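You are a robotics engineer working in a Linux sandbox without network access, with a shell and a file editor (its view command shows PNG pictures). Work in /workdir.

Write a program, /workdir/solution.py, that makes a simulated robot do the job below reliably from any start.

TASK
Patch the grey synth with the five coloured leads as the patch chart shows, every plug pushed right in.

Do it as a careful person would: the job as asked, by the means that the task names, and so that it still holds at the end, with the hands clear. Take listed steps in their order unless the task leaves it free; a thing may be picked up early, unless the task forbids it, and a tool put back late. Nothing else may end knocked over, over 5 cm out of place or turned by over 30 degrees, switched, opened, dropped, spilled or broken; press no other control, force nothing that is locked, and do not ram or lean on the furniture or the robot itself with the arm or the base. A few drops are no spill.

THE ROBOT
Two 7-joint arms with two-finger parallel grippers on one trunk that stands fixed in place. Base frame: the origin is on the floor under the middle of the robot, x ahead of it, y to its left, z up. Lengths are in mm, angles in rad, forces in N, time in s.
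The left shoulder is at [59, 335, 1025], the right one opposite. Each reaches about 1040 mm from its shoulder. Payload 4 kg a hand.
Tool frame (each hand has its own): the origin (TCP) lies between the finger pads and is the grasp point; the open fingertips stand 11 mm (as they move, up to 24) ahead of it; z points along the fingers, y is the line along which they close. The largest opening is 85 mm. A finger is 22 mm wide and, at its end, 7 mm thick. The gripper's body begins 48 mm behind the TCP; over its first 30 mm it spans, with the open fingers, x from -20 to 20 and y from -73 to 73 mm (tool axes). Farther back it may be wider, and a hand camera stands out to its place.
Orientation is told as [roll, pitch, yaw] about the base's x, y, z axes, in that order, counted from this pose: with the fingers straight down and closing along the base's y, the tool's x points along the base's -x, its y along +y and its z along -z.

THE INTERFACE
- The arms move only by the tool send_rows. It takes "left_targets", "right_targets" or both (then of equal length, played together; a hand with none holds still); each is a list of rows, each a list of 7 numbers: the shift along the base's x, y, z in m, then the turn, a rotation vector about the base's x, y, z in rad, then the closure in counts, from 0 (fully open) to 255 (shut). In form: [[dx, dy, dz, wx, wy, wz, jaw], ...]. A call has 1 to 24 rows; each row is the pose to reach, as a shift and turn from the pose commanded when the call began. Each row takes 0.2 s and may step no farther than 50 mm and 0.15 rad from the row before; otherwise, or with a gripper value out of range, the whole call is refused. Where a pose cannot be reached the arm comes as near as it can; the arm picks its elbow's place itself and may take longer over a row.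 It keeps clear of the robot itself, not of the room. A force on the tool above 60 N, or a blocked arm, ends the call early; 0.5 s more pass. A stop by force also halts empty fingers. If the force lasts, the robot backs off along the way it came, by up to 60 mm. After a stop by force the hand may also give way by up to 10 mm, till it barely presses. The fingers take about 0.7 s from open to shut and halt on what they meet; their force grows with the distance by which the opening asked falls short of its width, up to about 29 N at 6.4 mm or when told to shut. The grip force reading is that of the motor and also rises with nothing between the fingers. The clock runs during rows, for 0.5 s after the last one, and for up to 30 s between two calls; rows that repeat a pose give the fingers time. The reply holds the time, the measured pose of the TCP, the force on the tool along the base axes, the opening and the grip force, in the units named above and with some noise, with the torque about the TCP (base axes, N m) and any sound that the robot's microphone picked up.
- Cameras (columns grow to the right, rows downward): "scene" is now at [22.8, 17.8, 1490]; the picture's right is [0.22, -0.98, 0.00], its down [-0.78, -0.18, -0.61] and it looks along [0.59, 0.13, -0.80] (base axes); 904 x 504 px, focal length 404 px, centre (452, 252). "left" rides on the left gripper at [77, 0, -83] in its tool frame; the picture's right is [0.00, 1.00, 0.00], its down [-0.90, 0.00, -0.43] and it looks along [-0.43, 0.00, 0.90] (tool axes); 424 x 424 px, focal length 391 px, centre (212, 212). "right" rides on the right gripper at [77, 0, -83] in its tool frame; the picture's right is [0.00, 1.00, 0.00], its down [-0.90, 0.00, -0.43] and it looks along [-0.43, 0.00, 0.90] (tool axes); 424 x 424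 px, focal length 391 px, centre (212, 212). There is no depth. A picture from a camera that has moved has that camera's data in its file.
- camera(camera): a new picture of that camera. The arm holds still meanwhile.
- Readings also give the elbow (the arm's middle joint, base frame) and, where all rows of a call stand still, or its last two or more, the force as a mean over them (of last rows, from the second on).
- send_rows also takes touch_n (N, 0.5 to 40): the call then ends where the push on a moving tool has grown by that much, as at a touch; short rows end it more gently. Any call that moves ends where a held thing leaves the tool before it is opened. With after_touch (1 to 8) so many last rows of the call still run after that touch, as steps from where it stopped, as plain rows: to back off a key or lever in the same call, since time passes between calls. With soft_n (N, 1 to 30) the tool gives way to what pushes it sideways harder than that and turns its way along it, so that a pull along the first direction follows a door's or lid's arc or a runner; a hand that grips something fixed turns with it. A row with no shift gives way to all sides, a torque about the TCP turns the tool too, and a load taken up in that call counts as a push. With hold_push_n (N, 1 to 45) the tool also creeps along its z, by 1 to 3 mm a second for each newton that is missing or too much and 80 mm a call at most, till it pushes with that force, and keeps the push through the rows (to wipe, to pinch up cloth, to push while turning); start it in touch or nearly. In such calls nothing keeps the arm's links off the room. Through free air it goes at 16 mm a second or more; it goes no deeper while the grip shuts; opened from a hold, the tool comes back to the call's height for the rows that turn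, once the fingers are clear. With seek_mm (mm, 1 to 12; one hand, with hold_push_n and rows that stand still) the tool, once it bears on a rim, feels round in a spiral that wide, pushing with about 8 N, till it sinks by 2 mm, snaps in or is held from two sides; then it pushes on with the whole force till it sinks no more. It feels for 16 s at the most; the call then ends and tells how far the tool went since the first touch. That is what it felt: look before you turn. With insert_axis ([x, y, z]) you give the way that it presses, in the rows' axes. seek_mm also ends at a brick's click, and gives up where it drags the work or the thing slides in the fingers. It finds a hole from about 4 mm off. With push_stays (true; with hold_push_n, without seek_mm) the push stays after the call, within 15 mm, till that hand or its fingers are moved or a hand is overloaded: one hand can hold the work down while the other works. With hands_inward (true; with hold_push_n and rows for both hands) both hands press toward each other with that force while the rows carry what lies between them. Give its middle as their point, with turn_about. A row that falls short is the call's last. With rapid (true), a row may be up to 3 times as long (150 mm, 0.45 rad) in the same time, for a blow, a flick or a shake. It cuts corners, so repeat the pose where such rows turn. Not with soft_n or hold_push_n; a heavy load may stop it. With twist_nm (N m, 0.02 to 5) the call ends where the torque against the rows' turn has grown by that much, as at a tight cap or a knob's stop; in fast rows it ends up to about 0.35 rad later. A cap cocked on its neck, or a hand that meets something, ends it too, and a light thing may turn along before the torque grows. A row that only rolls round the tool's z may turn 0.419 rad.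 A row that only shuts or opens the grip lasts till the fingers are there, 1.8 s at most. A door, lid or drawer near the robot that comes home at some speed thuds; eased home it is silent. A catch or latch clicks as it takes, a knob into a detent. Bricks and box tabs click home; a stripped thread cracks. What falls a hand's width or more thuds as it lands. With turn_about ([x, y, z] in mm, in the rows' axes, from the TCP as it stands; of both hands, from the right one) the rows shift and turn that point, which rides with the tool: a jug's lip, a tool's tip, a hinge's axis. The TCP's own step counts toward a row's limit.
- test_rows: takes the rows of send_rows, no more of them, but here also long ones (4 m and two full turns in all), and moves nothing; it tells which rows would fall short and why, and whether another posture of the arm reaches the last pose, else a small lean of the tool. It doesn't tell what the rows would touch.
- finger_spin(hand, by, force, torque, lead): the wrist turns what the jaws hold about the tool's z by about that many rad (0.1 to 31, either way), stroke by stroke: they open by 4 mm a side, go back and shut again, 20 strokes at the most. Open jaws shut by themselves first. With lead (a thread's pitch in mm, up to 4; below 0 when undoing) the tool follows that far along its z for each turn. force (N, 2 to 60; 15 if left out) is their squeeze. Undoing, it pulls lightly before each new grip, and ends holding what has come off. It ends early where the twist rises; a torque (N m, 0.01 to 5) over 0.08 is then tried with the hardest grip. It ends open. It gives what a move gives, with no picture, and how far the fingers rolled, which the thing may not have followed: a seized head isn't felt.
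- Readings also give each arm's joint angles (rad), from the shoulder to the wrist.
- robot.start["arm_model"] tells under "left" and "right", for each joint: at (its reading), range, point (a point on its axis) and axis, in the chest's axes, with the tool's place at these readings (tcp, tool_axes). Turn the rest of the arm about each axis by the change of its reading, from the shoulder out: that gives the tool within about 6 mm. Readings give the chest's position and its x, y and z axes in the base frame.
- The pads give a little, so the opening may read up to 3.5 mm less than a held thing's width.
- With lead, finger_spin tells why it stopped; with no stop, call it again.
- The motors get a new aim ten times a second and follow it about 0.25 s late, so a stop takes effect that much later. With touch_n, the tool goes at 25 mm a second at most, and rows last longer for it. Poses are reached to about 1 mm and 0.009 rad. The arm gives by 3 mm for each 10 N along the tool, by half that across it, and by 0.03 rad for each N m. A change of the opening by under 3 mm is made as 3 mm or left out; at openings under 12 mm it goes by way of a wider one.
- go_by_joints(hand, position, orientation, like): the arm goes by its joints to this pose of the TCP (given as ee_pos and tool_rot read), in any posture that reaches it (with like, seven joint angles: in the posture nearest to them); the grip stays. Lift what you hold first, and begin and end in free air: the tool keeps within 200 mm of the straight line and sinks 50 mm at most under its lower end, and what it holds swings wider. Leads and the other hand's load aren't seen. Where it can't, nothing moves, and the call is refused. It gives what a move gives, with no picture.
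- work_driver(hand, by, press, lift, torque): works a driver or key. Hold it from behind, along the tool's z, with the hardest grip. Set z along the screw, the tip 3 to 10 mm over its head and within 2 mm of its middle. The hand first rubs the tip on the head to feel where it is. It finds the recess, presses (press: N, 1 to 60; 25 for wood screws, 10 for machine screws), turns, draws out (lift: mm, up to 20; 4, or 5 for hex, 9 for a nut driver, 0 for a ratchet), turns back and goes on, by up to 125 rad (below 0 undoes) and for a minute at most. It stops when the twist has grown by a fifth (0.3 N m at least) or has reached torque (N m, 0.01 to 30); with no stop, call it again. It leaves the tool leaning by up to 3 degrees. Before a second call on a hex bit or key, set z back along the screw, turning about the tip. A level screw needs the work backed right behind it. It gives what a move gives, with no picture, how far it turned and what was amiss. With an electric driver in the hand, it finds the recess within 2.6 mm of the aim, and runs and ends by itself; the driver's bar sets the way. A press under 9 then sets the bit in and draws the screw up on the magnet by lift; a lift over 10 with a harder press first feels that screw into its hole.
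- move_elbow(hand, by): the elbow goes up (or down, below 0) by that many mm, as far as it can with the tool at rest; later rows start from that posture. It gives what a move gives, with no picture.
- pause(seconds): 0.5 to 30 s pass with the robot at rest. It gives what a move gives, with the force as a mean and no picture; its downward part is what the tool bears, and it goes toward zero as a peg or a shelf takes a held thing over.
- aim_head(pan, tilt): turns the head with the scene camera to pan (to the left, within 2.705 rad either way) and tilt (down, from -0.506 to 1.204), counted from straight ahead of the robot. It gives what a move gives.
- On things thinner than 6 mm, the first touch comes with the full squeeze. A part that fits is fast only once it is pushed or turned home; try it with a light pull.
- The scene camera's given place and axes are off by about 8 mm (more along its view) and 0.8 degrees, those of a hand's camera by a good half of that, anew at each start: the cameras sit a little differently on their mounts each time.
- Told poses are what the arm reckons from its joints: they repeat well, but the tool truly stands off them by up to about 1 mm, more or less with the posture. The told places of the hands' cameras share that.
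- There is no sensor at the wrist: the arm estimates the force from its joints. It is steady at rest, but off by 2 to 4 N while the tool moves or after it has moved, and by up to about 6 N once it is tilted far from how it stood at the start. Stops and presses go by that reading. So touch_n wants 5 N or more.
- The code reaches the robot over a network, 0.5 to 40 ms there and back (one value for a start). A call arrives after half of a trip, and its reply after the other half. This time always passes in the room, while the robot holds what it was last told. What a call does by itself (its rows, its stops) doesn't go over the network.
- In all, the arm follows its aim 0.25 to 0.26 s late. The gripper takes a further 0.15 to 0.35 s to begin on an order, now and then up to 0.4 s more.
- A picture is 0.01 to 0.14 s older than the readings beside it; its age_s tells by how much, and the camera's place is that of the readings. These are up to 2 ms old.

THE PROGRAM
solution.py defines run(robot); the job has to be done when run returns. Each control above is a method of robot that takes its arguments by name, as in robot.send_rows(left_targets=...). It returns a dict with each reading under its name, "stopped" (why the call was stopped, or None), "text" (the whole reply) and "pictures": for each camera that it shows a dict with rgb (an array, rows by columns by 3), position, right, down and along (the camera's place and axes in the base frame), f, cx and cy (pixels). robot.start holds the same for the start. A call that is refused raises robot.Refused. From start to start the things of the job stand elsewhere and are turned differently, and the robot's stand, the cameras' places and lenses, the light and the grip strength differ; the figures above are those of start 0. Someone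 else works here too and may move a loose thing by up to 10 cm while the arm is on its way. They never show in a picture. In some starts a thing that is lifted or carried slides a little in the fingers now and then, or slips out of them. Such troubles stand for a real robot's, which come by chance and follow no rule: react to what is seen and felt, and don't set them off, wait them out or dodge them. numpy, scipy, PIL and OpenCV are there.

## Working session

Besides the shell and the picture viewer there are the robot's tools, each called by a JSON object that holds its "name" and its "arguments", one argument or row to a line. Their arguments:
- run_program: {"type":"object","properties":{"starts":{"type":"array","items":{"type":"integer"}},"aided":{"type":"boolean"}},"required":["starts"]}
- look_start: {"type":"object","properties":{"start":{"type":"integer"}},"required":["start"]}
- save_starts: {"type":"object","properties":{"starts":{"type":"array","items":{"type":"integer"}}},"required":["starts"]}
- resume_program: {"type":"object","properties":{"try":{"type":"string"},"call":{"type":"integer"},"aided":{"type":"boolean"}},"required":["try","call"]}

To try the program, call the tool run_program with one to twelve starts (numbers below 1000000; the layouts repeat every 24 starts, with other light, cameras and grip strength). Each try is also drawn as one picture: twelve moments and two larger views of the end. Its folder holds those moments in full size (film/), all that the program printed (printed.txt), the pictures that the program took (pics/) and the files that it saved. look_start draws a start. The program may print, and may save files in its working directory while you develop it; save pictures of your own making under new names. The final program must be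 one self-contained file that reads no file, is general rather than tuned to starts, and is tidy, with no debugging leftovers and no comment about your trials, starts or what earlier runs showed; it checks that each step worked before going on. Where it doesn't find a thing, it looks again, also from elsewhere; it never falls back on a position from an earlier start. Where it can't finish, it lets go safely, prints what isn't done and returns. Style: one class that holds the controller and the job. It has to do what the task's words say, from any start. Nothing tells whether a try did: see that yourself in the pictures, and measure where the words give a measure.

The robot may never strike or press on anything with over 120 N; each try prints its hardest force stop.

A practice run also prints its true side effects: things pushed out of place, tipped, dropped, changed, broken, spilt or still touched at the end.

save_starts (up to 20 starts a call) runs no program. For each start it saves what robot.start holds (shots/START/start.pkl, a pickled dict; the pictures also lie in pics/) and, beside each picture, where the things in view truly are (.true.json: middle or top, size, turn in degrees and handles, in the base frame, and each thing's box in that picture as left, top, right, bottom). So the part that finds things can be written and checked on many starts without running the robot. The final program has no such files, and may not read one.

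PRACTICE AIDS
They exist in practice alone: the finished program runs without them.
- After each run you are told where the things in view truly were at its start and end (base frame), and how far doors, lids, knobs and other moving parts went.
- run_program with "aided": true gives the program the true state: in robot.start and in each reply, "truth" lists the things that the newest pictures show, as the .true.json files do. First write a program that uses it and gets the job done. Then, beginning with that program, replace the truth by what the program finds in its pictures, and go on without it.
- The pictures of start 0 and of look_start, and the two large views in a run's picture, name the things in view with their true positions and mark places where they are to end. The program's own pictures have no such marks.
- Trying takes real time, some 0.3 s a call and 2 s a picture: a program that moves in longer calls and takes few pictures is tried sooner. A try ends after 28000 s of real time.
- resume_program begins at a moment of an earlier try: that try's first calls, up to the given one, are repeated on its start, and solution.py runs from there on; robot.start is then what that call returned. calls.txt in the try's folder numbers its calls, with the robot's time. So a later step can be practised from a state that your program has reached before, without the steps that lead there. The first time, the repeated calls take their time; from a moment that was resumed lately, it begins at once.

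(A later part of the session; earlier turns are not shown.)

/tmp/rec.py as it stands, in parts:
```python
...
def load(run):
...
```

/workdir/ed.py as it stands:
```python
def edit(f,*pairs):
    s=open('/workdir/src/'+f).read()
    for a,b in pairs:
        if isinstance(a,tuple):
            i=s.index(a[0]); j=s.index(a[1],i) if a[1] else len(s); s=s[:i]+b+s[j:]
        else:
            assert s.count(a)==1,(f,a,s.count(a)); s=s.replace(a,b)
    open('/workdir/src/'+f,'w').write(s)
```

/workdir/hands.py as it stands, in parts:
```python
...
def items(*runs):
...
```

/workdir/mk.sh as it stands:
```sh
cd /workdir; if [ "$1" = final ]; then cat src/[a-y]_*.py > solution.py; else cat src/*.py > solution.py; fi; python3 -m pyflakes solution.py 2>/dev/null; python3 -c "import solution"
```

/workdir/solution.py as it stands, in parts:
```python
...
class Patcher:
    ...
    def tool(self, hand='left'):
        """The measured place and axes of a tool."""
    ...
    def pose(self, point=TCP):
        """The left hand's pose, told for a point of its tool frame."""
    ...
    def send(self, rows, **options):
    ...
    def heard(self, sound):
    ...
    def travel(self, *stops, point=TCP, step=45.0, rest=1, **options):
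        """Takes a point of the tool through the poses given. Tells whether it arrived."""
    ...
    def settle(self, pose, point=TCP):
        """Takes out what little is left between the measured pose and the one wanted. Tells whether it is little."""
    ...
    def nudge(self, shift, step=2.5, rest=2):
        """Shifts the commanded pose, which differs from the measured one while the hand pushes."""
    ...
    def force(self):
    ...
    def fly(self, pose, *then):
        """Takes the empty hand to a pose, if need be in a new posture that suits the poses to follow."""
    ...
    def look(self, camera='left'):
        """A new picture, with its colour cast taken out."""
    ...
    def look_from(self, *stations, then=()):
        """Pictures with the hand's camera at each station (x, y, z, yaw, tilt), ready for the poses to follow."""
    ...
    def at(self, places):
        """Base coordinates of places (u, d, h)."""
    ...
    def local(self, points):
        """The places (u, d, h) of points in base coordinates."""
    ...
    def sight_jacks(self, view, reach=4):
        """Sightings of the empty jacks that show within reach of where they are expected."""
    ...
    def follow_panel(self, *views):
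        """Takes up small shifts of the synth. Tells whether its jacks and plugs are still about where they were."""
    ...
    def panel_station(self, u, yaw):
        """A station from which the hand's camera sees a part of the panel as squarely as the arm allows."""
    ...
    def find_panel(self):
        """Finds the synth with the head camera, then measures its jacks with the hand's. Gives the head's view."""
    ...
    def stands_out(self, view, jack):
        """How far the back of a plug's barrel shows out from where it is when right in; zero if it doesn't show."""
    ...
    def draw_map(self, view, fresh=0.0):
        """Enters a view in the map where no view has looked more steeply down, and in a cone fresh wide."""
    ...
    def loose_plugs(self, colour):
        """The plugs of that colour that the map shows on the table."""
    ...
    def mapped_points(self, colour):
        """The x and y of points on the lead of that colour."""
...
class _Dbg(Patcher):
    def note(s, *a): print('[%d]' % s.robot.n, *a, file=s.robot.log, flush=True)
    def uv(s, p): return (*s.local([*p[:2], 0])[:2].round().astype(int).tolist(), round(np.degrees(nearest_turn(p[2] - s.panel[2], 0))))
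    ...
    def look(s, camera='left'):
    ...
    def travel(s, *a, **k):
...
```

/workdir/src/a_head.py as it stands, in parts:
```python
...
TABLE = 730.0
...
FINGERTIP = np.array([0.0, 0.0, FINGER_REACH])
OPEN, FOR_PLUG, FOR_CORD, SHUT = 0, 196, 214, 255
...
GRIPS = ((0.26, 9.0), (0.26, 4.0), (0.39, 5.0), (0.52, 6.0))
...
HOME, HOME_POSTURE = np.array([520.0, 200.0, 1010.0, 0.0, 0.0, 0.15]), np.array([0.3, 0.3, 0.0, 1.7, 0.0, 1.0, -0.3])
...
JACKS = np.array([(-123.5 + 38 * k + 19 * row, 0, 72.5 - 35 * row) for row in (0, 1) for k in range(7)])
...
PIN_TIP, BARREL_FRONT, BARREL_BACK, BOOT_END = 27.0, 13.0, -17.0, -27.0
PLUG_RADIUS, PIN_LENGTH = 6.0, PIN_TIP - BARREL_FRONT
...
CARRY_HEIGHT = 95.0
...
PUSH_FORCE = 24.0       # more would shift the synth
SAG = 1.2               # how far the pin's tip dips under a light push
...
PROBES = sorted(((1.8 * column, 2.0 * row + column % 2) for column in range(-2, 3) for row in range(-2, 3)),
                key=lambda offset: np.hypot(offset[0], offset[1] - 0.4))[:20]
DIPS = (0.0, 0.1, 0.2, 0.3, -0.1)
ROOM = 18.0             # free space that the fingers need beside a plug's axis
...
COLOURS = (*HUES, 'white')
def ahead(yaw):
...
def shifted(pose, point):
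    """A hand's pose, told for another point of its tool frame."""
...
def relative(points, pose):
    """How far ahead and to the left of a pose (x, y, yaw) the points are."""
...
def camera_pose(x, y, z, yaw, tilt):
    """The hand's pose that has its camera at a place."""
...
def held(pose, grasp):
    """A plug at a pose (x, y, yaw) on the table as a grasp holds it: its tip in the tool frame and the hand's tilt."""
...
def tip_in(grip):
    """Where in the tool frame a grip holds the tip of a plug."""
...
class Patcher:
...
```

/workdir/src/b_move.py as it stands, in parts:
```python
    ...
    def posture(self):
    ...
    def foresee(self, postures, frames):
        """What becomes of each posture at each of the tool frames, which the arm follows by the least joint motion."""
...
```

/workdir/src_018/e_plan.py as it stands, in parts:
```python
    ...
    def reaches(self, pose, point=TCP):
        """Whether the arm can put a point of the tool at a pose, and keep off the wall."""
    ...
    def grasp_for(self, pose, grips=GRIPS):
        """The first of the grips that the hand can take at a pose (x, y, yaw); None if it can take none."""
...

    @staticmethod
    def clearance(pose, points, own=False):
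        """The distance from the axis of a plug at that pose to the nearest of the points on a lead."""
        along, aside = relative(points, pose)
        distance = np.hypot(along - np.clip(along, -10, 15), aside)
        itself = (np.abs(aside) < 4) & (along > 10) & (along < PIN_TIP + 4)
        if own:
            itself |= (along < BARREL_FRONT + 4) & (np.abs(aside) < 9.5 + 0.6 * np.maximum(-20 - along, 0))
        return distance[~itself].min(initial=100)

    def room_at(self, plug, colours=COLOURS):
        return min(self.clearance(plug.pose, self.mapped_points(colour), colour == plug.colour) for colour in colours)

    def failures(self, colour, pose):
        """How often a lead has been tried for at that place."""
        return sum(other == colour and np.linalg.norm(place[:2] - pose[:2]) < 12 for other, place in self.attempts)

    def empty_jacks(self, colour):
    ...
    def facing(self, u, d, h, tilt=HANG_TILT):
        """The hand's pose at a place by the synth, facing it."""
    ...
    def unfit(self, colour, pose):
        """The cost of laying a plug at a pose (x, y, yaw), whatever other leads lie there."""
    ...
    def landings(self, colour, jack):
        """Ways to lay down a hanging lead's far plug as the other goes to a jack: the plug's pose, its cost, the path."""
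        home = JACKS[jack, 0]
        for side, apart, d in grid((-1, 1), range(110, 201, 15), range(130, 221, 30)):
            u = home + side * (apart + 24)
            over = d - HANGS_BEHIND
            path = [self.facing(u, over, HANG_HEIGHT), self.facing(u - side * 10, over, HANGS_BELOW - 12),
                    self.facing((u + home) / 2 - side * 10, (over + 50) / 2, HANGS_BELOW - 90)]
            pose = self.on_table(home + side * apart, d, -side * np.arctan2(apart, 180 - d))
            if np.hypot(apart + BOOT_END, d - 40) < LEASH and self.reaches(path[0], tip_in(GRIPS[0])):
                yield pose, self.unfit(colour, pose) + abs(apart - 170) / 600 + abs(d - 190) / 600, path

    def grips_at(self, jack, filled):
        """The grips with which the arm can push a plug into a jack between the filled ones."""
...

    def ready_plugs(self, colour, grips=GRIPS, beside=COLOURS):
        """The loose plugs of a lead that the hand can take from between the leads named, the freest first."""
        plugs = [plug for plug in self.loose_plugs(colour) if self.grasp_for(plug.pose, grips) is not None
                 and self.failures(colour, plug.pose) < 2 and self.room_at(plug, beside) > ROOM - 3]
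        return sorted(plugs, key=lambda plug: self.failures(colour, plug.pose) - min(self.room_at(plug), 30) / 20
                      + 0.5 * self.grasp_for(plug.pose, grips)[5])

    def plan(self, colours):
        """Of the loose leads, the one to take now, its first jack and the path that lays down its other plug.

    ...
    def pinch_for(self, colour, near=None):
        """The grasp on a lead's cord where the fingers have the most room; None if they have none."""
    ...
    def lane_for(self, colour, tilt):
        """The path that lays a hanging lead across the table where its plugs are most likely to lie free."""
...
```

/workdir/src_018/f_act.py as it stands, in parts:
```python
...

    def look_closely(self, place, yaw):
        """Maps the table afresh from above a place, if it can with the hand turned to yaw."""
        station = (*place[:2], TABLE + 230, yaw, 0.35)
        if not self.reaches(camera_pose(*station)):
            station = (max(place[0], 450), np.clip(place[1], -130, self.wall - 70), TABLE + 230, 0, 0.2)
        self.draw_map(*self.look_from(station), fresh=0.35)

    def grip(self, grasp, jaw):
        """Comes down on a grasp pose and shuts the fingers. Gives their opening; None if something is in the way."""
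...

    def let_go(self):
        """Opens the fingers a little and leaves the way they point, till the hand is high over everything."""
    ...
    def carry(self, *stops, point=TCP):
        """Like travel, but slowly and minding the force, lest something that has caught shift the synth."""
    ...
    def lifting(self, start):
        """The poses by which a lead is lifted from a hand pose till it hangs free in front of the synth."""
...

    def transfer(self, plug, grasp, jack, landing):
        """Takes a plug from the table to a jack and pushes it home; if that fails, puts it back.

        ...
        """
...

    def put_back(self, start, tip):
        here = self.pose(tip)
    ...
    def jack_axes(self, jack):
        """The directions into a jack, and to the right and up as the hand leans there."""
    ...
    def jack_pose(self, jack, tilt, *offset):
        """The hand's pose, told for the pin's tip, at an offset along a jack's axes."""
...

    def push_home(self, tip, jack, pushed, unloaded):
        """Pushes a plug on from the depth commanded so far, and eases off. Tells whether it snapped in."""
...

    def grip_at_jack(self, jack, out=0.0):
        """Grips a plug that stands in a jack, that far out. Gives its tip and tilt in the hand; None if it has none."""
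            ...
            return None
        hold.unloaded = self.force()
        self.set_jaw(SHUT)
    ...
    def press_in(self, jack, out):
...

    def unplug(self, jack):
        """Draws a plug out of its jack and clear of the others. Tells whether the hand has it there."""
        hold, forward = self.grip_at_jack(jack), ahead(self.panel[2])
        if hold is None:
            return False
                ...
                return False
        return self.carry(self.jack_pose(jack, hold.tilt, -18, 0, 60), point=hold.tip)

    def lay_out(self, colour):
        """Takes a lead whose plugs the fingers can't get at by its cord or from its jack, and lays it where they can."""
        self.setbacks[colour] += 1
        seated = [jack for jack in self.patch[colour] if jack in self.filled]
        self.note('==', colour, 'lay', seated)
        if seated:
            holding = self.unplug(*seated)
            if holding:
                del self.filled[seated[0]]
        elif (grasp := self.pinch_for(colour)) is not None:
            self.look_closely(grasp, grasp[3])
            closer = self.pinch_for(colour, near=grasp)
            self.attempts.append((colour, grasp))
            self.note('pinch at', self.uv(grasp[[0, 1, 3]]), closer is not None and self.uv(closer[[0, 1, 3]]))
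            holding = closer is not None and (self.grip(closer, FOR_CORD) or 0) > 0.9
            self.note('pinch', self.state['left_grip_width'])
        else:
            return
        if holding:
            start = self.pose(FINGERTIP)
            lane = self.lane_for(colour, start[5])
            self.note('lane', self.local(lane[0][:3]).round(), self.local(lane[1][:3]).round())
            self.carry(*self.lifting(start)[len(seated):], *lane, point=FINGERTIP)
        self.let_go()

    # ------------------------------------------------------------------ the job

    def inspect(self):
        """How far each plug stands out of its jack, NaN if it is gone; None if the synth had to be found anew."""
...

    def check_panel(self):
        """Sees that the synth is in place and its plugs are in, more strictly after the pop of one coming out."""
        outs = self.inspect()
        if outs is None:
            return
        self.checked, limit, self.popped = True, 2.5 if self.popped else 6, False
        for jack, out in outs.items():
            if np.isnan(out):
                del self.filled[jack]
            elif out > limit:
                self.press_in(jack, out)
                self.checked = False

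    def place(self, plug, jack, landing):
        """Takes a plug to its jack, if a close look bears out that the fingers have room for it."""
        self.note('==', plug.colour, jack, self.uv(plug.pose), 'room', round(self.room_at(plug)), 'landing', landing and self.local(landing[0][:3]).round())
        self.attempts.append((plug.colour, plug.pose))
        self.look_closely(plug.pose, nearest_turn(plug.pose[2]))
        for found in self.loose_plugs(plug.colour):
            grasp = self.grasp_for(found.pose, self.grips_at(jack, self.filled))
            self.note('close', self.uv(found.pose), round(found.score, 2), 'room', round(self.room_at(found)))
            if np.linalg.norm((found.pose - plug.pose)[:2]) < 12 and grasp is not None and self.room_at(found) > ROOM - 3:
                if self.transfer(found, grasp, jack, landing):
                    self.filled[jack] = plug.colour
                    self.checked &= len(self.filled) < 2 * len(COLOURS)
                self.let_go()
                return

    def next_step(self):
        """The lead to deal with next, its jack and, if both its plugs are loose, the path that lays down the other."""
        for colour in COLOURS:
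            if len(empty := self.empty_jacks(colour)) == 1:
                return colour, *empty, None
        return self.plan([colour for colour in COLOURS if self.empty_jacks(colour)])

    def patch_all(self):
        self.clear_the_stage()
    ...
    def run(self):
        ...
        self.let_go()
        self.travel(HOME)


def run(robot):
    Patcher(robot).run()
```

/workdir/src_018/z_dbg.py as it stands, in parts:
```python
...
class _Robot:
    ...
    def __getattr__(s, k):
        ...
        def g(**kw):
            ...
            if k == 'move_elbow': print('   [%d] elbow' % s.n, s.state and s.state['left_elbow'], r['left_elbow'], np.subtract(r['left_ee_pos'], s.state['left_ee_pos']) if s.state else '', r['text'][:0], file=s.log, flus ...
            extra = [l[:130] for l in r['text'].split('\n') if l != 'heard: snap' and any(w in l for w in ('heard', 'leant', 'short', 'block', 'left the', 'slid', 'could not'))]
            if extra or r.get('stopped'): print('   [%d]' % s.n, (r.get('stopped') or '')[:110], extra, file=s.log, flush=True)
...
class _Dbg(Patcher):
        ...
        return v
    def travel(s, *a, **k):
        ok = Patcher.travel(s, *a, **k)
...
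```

```bash
cd /workdir && PYTHONPATH=/workdir python3 - <<'E'
from ed import edit
edit('f_act.py',
(('    def look_closely(','    def grip('),'''    def look_closely(self, grasp, way, point):
        """Maps the table afresh from over a grasp, with the arm ready to take a point of the tool along a way."""
        station = (*grasp[:2], TABLE + 230, grasp[3], 0.35)
        if not self.reaches(camera_pose(*station)):
            station = (max(grasp[0], 450), np.clip(grasp[1], -130, self.wall - 70), TABLE + 230, 0, 0.2)
        self.draw_map(*self.look_from(station, then=[grasp, *(shifted(pose, -point) for pose in way)]), fresh=0.35)

'''),
(('    def transfer(','    def put_back('),'''    def in_front(self, jack):
        """The pose of a plug's tip from which the hand looks at a jack."""
        return self.facing(JACKS[jack, 0], 55, CARRY_HEIGHT + 10, 0.42)

    def way_to(self, jack, start, landing):
        """The poses of a plug's tip from the table to the front of a jack.

        With a landing path the whole lead is lifted, and draped over the others so that its second plug lies free.
        """
        way = self.lifting(start)
        return [*(way + landing if landing else way[:1]), self.in_front(jack)]

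    def transfer(self, plug, grasp, jack, landing):
        """Takes a plug from the table to a jack and pushes it home; if that fails, puts it back."""
        width = self.grip(grasp, FOR_PLUG)
        self.note('shut', width)
        if width is None or abs(width - 2 * PLUG_RADIUS) > 2:
            return False
        hold = held(plug.pose, self.pose())
        start = self.pose(hold.tip)
        if self.carry(*self.way_to(jack, start, landing), point=hold.tip) and self.insert(hold, jack):
            return True
        self.put_back(start, hold.tip)
        return False

'''),
(('    def push_home(','    def grip_at_jack('),'''    def rock(self, tip):
        """Rocks the pushing hand about the pin, which frees one that binds in its jack."""
        _, axes = self.tool()
        swings = np.sin(np.arange(1, 9) * np.pi / 4)
        turns = [*np.outer(0.07 * swings, axes[:, 1]), *np.outer(0.04 * swings, axes[:, 2]), np.zeros(3)]
        self.send([np.r_[0, 0, 0, turn] for turn in turns], turn_about=(axes @ tip - 8 * ahead(self.panel[2])).tolist())

    def push_home(self, tip, jack, pushed, unloaded):
        """Pushes a plug on from the depth commanded so far, and eases off. Tells whether it snapped in."""
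        forward, _, up = self.jack_axes(jack).T
        way, snapped = forward + 0.08 * up, False
        for target in (max(pushed, 12), 19, 19, 22, 22, 25, 25, 28):
            if target == pushed > 12:
                self.rock(tip)
            else:
                self.nudge((target - pushed) * way, step=PUSH_STEP)
            pushed, depth = target, self.depth(tip, jack)
            self.note(' push', pushed, (self.pose(tip)[:3] - self.at(JACKS[jack])) @ self.jack_axes(jack), self.force() - unloaded, 'SNAP' * self.heard('snap'))
            snapped = self.heard('snap') and depth > PIN_LENGTH - 6
            if snapped or not 7.3 < depth < PIN_LENGTH + 2.5 or (unloaded - self.force()) @ forward > PUSH_FORCE:
                break
        self.nudge((depth + 1 - pushed) * way, step=4)
        return snapped

    def feel_for(self, hold, jack):
        """Probes till the pin enters a jack. Gives the force before that and the pin's offset; None if it doesn't."""
        forward, _, up = self.jack_axes(jack).T
        for right, high in PROBES:
            aim = self.jack_pose(jack, hold.tilt, -4, right, high)
            self.travel(aim, point=hold.tip, step=3, rest=2)
            if self.state['left_grip_width'] < PLUG_RADIUS or not self.settle(aim, hold.tip):
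                self.note('   unsettled', self.pose(hold.tip) - aim)
                return None
            unloaded = self.force()
            self.nudge(11 * forward)
            self.note(' probe', right, high, round(hold.tilt, 2), (self.pose(hold.tip)[:3] - self.at(JACKS[jack])) @ self.jack_axes(jack), self.force() - unloaded, 'roll', round(aim[4], 2))
            if (depth := self.depth(hold.tip, jack)) > 3.3:
                return unloaded, self.pose(hold.tip)[:3] - self.at(JACKS[jack]) - depth * forward + SAG * up
            self.nudge(-11 * forward, step=4)
        return None

    def insert(self, hold, jack):
        """From in front of a jack, pushes the plug home; else ends there again.

        If the pin jams in the mouth, the hand sweeps any cord down from the jack and tilts for a dip of the plug.
        """
        forward, _, up = self.jack_axes(jack).T
        level, dips, sweep = hold.tilt, list(DIPS), [(-12, 0, 0)]
        while dips:
            hold.tilt = level + dips.pop(0)
            self.checked = self.follow_panel(self.look())
            over = self.jack_pose(jack, hold.tilt, -14, 0, CARRY_HEIGHT + 5 - JACKS[jack, 2])
            if not self.checked:
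                return False
            entered = (self.carry(over, *(self.jack_pose(jack, hold.tilt, *offset) for offset in sweep), point=hold.tip)
                       and self.feel_for(hold, jack))
            if entered:
                unloaded, offset = entered
                if self.push_home(hold.tip, jack, 7, unloaded):
                    self.offsets.append(offset)
                    return True
                shift = offset - np.median(self.offsets, 0)
                hold.tip, sweep = hold.tip - shift @ self.tool()[1], [(-6, 0, 15), (-6, 0, -14), (-6, 0, 0)]
                dips.sort(key=lambda dip: abs(dip - shift @ up / PIN_LENGTH))
            self.nudge(-max(self.depth(hold.tip, jack) + 14, 0) * forward, step=4)
            if not (self.travel(over, self.in_front(jack), point=hold.tip, step=12, rest=3) and entered):
                break
        self.checked = False
        return False

'''),
(('    def grip_at_jack(','        hold.unloaded = self.force()'),'''    def grip_at_jack(self, jack, out=0.0, then=()):
        """Grips a plug that stands in a jack, that far out. Gives its tip and tilt in the hand; None if it has none."""
        grip = next(iter(self.grips_at(jack, self.filled)), None)
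        if grip is None:
            raise RuntimeError(f'the {self.filled[jack]} plug cannot be got at')
        high, over, on = (self.jack_pose(jack, grip[0], PIN_LENGTH - out, 0, height) for height in (150, 50, 0))
        hold, self.jaw = SimpleNamespace(tip=tip_in(grip), tilt=grip[0]), FOR_PLUG
        if not (self.fly(*(shifted(pose, -hold.tip) for pose in (high, on, *then)))
                and self.travel(over, point=hold.tip, step=25) and self.carry(on, point=hold.tip)):
            return None
'''),
('''    def unplug(self, jack):''','''    def unplug(self, jack, then):'''),
('''        hold, forward = self.grip_at_jack(jack), ahead(self.panel[2])
''','''        hold, forward, popped = self.grip_at_jack(jack, then=then), ahead(self.panel[2]), self.popped
'''),
('''        return self.carry(self.jack_pose(jack, hold.tilt, -18, 0, 60), point=hold.tip)''','''        self.popped = popped
        del self.filled[jack]
        return self.carry(shifted(self.jack_pose(jack, hold.tilt, -18, 0, 60), np.zeros(3)), point=hold.tip)'''),
(('    def lay_out(','    # ------------------------------------------------------------------ the job'),'''    def lay_out(self, colour):
        """Takes a lead whose plugs the fingers can't get at by its cord or from its jack, and lays it where they can."""
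        self.setbacks[colour] += 1
        seated = [jack for jack in self.patch[colour] if jack in self.filled]
        self.note('==', colour, 'lay', seated)
        if seated:
            way = [self.lifting(self.in_front(*seated))[1], *self.lane_for(colour, GRIPS[0][0])]
            holding = self.unplug(*seated, way)
        elif (grasp := self.pinch_for(colour)) is not None:
            way = [*self.lifting(grasp), *self.lane_for(colour, grasp[5])]
            self.attempts.append((colour, grasp))
            self.look_closely(grasp, way, FINGERTIP)
            closer = self.pinch_for(colour, near=grasp)
            self.note('pinch at', self.uv(grasp[[0, 1, 3]]), closer is not None and self.uv(closer[[0, 1, 3]]))
            holding = closer is not None and (self.grip(closer, FOR_CORD) or 0) > 0.9
            way[0] = self.lifting(self.pose(FINGERTIP))[0]
            self.note('pinch', self.state['left_grip_width'])
        else:
            return
        if holding:
            self.note('lane', self.local(way[-2][:3]).round(), self.local(way[-1][:3]).round())
            self.carry(*way, point=FINGERTIP)
        self.let_go()

'''),
(('    def inspect(','    def next_step('),'''    def check_panel(self):
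        """Sees that the synth is in place and its plugs are in, more strictly after the pop of one coming out."""
        places = np.array([-110, 0, 125])
        views = self.look_from(*[self.panel_station(u, self.panel[2]) for u in places])
        if not self.follow_panel(*views):
            self.find_panel()
            return
        empty = {jack for view in views for _, jack, _ in self.sight_jacks(view)}
        self.filled = {jack: colour for jack, colour in self.filled.items() if jack not in empty}
        outs = {jack: self.stands_out(views[np.abs(places - JACKS[jack, 0]).argmin()], jack) for jack in self.filled}
        self.note('inspect', *(f'{self.filled[jack][0]}{jack}:{out:.1f}' for jack, out in outs.items()))
        self.checked, limit, self.popped = True, 2.5 if self.popped else 6, False
        for jack, out in outs.items():
            if out > limit:
                self.press_in(jack, out)
                self.checked = False

    def place(self, plug, jack, landing):
        """Takes a plug to its jack, if a close look bears out that the fingers have room for it."""
        self.note('==', plug.colour, jack, self.uv(plug.pose), 'room', round(self.room_at(plug)), 'landing', landing and self.local(landing[0][:3]).round())
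        grips = self.grips_at(jack, self.filled)
        grasp = self.grasp_for(plug.pose, grips)
        hold = held(plug.pose, grasp)
        way = self.way_to(jack, shifted(grasp, hold.tip), landing)
        self.look_closely(grasp, [*way, self.jack_pose(jack, hold.tilt, PIN_LENGTH, 0, 0)], hold.tip)
        found = [other for other in self.ready_plugs(plug.colour, grips)
                 if np.linalg.norm((other.pose - plug.pose)[:2]) < 12]
        self.note('close', [(self.uv(other.pose), round(other.score, 2), round(self.room_at(other))) for other in self.loose_plugs(plug.colour)], len(found))
        self.attempts.append((plug.colour, plug.pose))
        if found:
            if self.transfer(found[0], self.grasp_for(found[0].pose, grips), jack, landing):
                self.filled[jack] = plug.colour
                self.checked &= len(self.filled) < 2 * len(COLOURS)
            self.let_go()

'''),
("        self.travel(HOME)\n\n\ndef run","        self.fly(HOME)\n\n\ndef run"),
("        self.popped = popped\n        del self.filled[jack]\n        return self.carry(shifted(self.jack_pose(jack, hold.tilt, -18, 0, 60), np.zeros(3)), point=hold.tip)",
 "        self.popped = popped\n        del self.filled[jack]\n        return self.carry(self.jack_pose(jack, hold.tilt, -18, 0, 60), point=hold.tip)"))
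edit('a_head.py',("DIPS = (0.0, 0.1, 0.2, 0.3, -0.1)","DIPS = (0.0, 0.13, -0.1, 0.26)\nPUSH_STEP = 2.5"))
edit('e_plan.py',
(('    @staticmethod\n    def clearance','    def failures'),'''    @staticmethod
    def clearance(pose, points, own=False, front=15):
        """The distance from the axis of a plug at that pose, up to front, to the nearest of the points on a lead."""
        along, aside = relative(points, pose)
        distance = np.hypot(along - np.clip(along, -10, front), aside)
        itself = (np.abs(aside) < 4) & (along > 10) & (along < PIN_TIP + 4)
        if own:
            itself |= (along < BARREL_FRONT + 4) & (np.abs(aside) < 9.5 + 0.6 * np.maximum(-20 - along, 0))
        return distance[~itself].min(initial=100)

    def room_at(self, plug, colours=COLOURS, front=15):
        return min(self.clearance(plug.pose, self.mapped_points(colour), colour == plug.colour, front)
                   for colour in colours)

'''),
('''        home = JACKS[jack, 0]
''','''        home, across = JACKS[jack, 0], JACKS[sum(self.patch[colour]) - jack, 0] - JACKS[jack, 0]
'''),
('''                yield pose, self.unfit(colour, pose) + abs(apart - 170) / 600 + abs(d - 190) / 600, path''',
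'''                kink = max(0, -side * across - 40) / 150      # a cord that is taken back across stays by the panel
                yield pose, self.unfit(colour, pose) + kink + (abs(apart - 170) + abs(d - 190)) / 600, path'''),
(('    def ready_plugs(','        return sorted(plugs'),'''    def ready_plugs(self, colour, grips=GRIPS, beside=COLOURS):
        """The loose plugs of a lead that the hand can take from between the leads named, the freest first.

        A plug that was draped lies on top of the other leads, so that they may pass under its pin.
        """
        front, needed = (0, ROOM - 6) if len(self.empty_jacks(colour)) == 1 else (15, ROOM - 3)
        plugs = [plug for plug in self.loose_plugs(colour) if self.grasp_for(plug.pose, grips) is not None
                 and self.failures(colour, plug.pose) < 2 and self.room_at(plug, beside, front) > needed]
'''))
E
cat > e4.py <<'E'


class _Exp(_Dbg):
    def patch_all(s):
        import pickle
        R = {r['n']: r for r in pickle.load(open('/workdir/runs/018_start21/rec.pkl', 'rb'))} if False else None
        s.robot.start = dict(s.robot.start, arm_model=MODEL)
        s.panel, s.mount, s.filled, s.wall, s.edge, s.jaw = np.array(PANEL), np.array(MOUNT), dict(FILLED), 534, 401, SHUT
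        s.offsets = [np.array([0.0, 0.0, 0.6])]
        hold = SimpleNamespace(tip=tip_in(GRIPS[0]), tilt=0.26)
        s.travel(s.in_front(6), point=hold.tip, rest=3)
        s.note('RESULT', s.insert(hold, 6))
        s.look()
        s.note([(t['name'], t['centre'], t['yaw']) for t in s.robot.truth if 'synth' in t['name']])
_Dbg = _Exp
E
python3 - <<'E'
import pickle,numpy as np
R={r['n']:r for r in pickle.load(open('/workdir/runs/018_start21/rec.pkl','rb'))}; r=R[270]
m=pickle.load(open('/workdir/shots/21/start.pkl','rb'))['arm_model']
m={'left':{k:np.array(v).tolist() for k,v in m['left'].items()}}
open('/workdir/e4d.py','w').write(f"\nMODEL={m}\nPANEL={r['panel'].tolist()}\nMOUNT={r['mount'].tolist()}\nFILLED={r['filled']}\n")
E
sh mk.sh; cat e4d.py e4.py >> solution.py; python3 -c "import solution"
```

```text
(no output)
```

{"name": "resume_program", "arguments": {
  "try": "018_start21",
  "call": 269,
  "aided": true
}}

```text
start 21: the program ran to its end; ended at 562 s after 17 calls; force stops 0; side effects: none; picture: runs/019_start21/film.png
truly, at the start (base frame, mm): green patch lead middle [472.0, 360.0, 733.0]; green plug middle [565.0, 360.0, 736.0], turned -103.0 degrees; green plug middle [556.0, 319.0, 736.0], turned -103.0 degrees; red patch lead middle [466.0, 253.0, 733.0]; red plug middle [557.0, 278.0, 736.0], turned -88.0 degrees; red plug middle [558.0, 236.0, 736.0], turned -88.0 degrees; white patch lead middle [494.0, 136.0, 733.0]; white plug middle [578.0, 177.0, 736.0], turned -76.0 degrees; white plug middle [588.0, 136.0, 736.0], turned -76.0 degrees; yellow patch lead middle [510.0, 70.0, 734.0]; yellow plug middle [603.0, 100.0, 736.0], turned -84.0 degrees; yellow plug middle [601.0, 54.0, 736.0], turned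 -84.0 degrees; blue patch lead middle [507.0, 25.0, 734.0]; blue plug middle [600.0, 11.0, 736.0], turned -109.0 degrees; blue plug middle [587.0, -24.0, 736.0], turned -111.0 degrees; model head middle [511.0, -206.0, 740.0], turned -60.0 degrees
truly, at the end (base frame, mm): green patch lead middle [594.0, 204.0, 770.0]; green plug middle [668.0, 147.0, 802.0], turned -110.0 degrees; red patch lead middle [467.0, 253.0, 733.0]; red plug middle [559.0, 277.0, 736.0], turned -86.0 degrees; red plug middle [558.0, 236.0, 736.0], turned -88.0 degrees; white patch lead middle [572.0, 138.0, 764.0]; white plug middle [655.0, 112.0, 802.0], turned -110.0 degrees; white plug middle [648.0, 94.0, 767.0], turned -110.0 degrees; yellow patch lead middle [626.0, 278.0, 779.0]; yellow plug middle [681.0, 183.0, 802.0], turned -110.0 degrees; yellow plug middle [726.0, 308.0, 767.0], turned 70.0 degrees; blue patch lead middle [603.0, 225.0, 765.0]; blue plug middle [694.0, 219.0, 802.0], turned -110.0 degrees; blue plug middle [674.0, 165.0, 767.0], turned -110.0 degrees; patch synth middle [748.0, 189.0, 780.0], turned -110.0 degrees; model hip block middle [515.0, -310.0, 742.0], turned -78.0 degrees
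filled 7 time 562.5 attempts 0
```

```bash
cd /workdir && cut -c1-170 runs/019_start21/log.txt
```

```text
[2]    follow 2 0.01 [-0.1  -0.05 -0.01]
[8]  probe 0.0 0.0 0.26 [5.19 0.1  0.66] [-4.7  0.4  1.3] roll 0.0
[9]  push 12 [8.52 0.08 0.32] [-7.2  2.   1.6] 
[10]  push 19 [10.04  0.09 -0.56] [-15.1   6.3   4.5] 
[11]  push 19 [15.43 -0.05 -1.25] [-7.2  2.3 -0.4] SNAP
[12] RESULT True
[13] [('patch synth', [748.0, 189.0, 780.0], -110.0)]
[17] end 562.5 real 39 elbow -999 7
```

```bash
cd /workdir && PYTHONPATH=/workdir python3 - <<'E'
from ed import edit
edit('z_dbg.py',("""            extra = [l""","""            if k == 'go_by_joints':
                d = np.array(r['left_joint angles']) - kw['like']
                if np.abs(d).max() > 0.15: print('   [%d] JOINTS OFF' % s.n, np.array(kw['like']), d, file=s.log, flush=True)
            extra = [l"""),
("""    def travel(s, *a, **k):""","""    def send(s, rows, **k):
        a, A = s.tool(); want = s.foresee(s.posture(), [(a + 1000 * np.array(r[:3]), Rotation.from_rotvec(r[3:6]).as_matrix() @ A) for r in rows])[-1, 0] if len(rows) > 4 and 'turn_about' not in k else None
        Patcher.send(s, rows, **k)
        if want is not None and not s.state['stopped'] and np.abs(s.posture()[0] - want).max() > 0.3: s.note('   MISPREDICTED', want, s.posture()[0])
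    def travel(s, *a, **k):"""))
E
sh mk.sh; cat > lg.sh <<'E'
# usage: lg.sh RUN [starts...]  short digest
r=$1; shift
for s in "$@"; do echo "#### $r $s"; grep -v -E " push|down|plan cost|loose|close|shut 1[12]|follow| probe 0.0 0.0 0.[23][69] . *[456]|\] elbow|posture| pull" runs/${r}_start$s/log.txt | sed -e "s/{'red.*//" -e 's/  */ /g' -e 's/left hand out of reach, approached as far as the arm can/REACH/' -e 's/ (1 is at the shoulder)//' -e 's/the force on the tool changed by as much as was asked; the commanded pose now l.*/TOUCH/' -e 's/landing None//' -e 's/landing \[ */L[/' -e 's/ 360.\]/]/' | cut -c1-${W:-150} | head -${H:-40}; done
E
```

```text
(no output)
```

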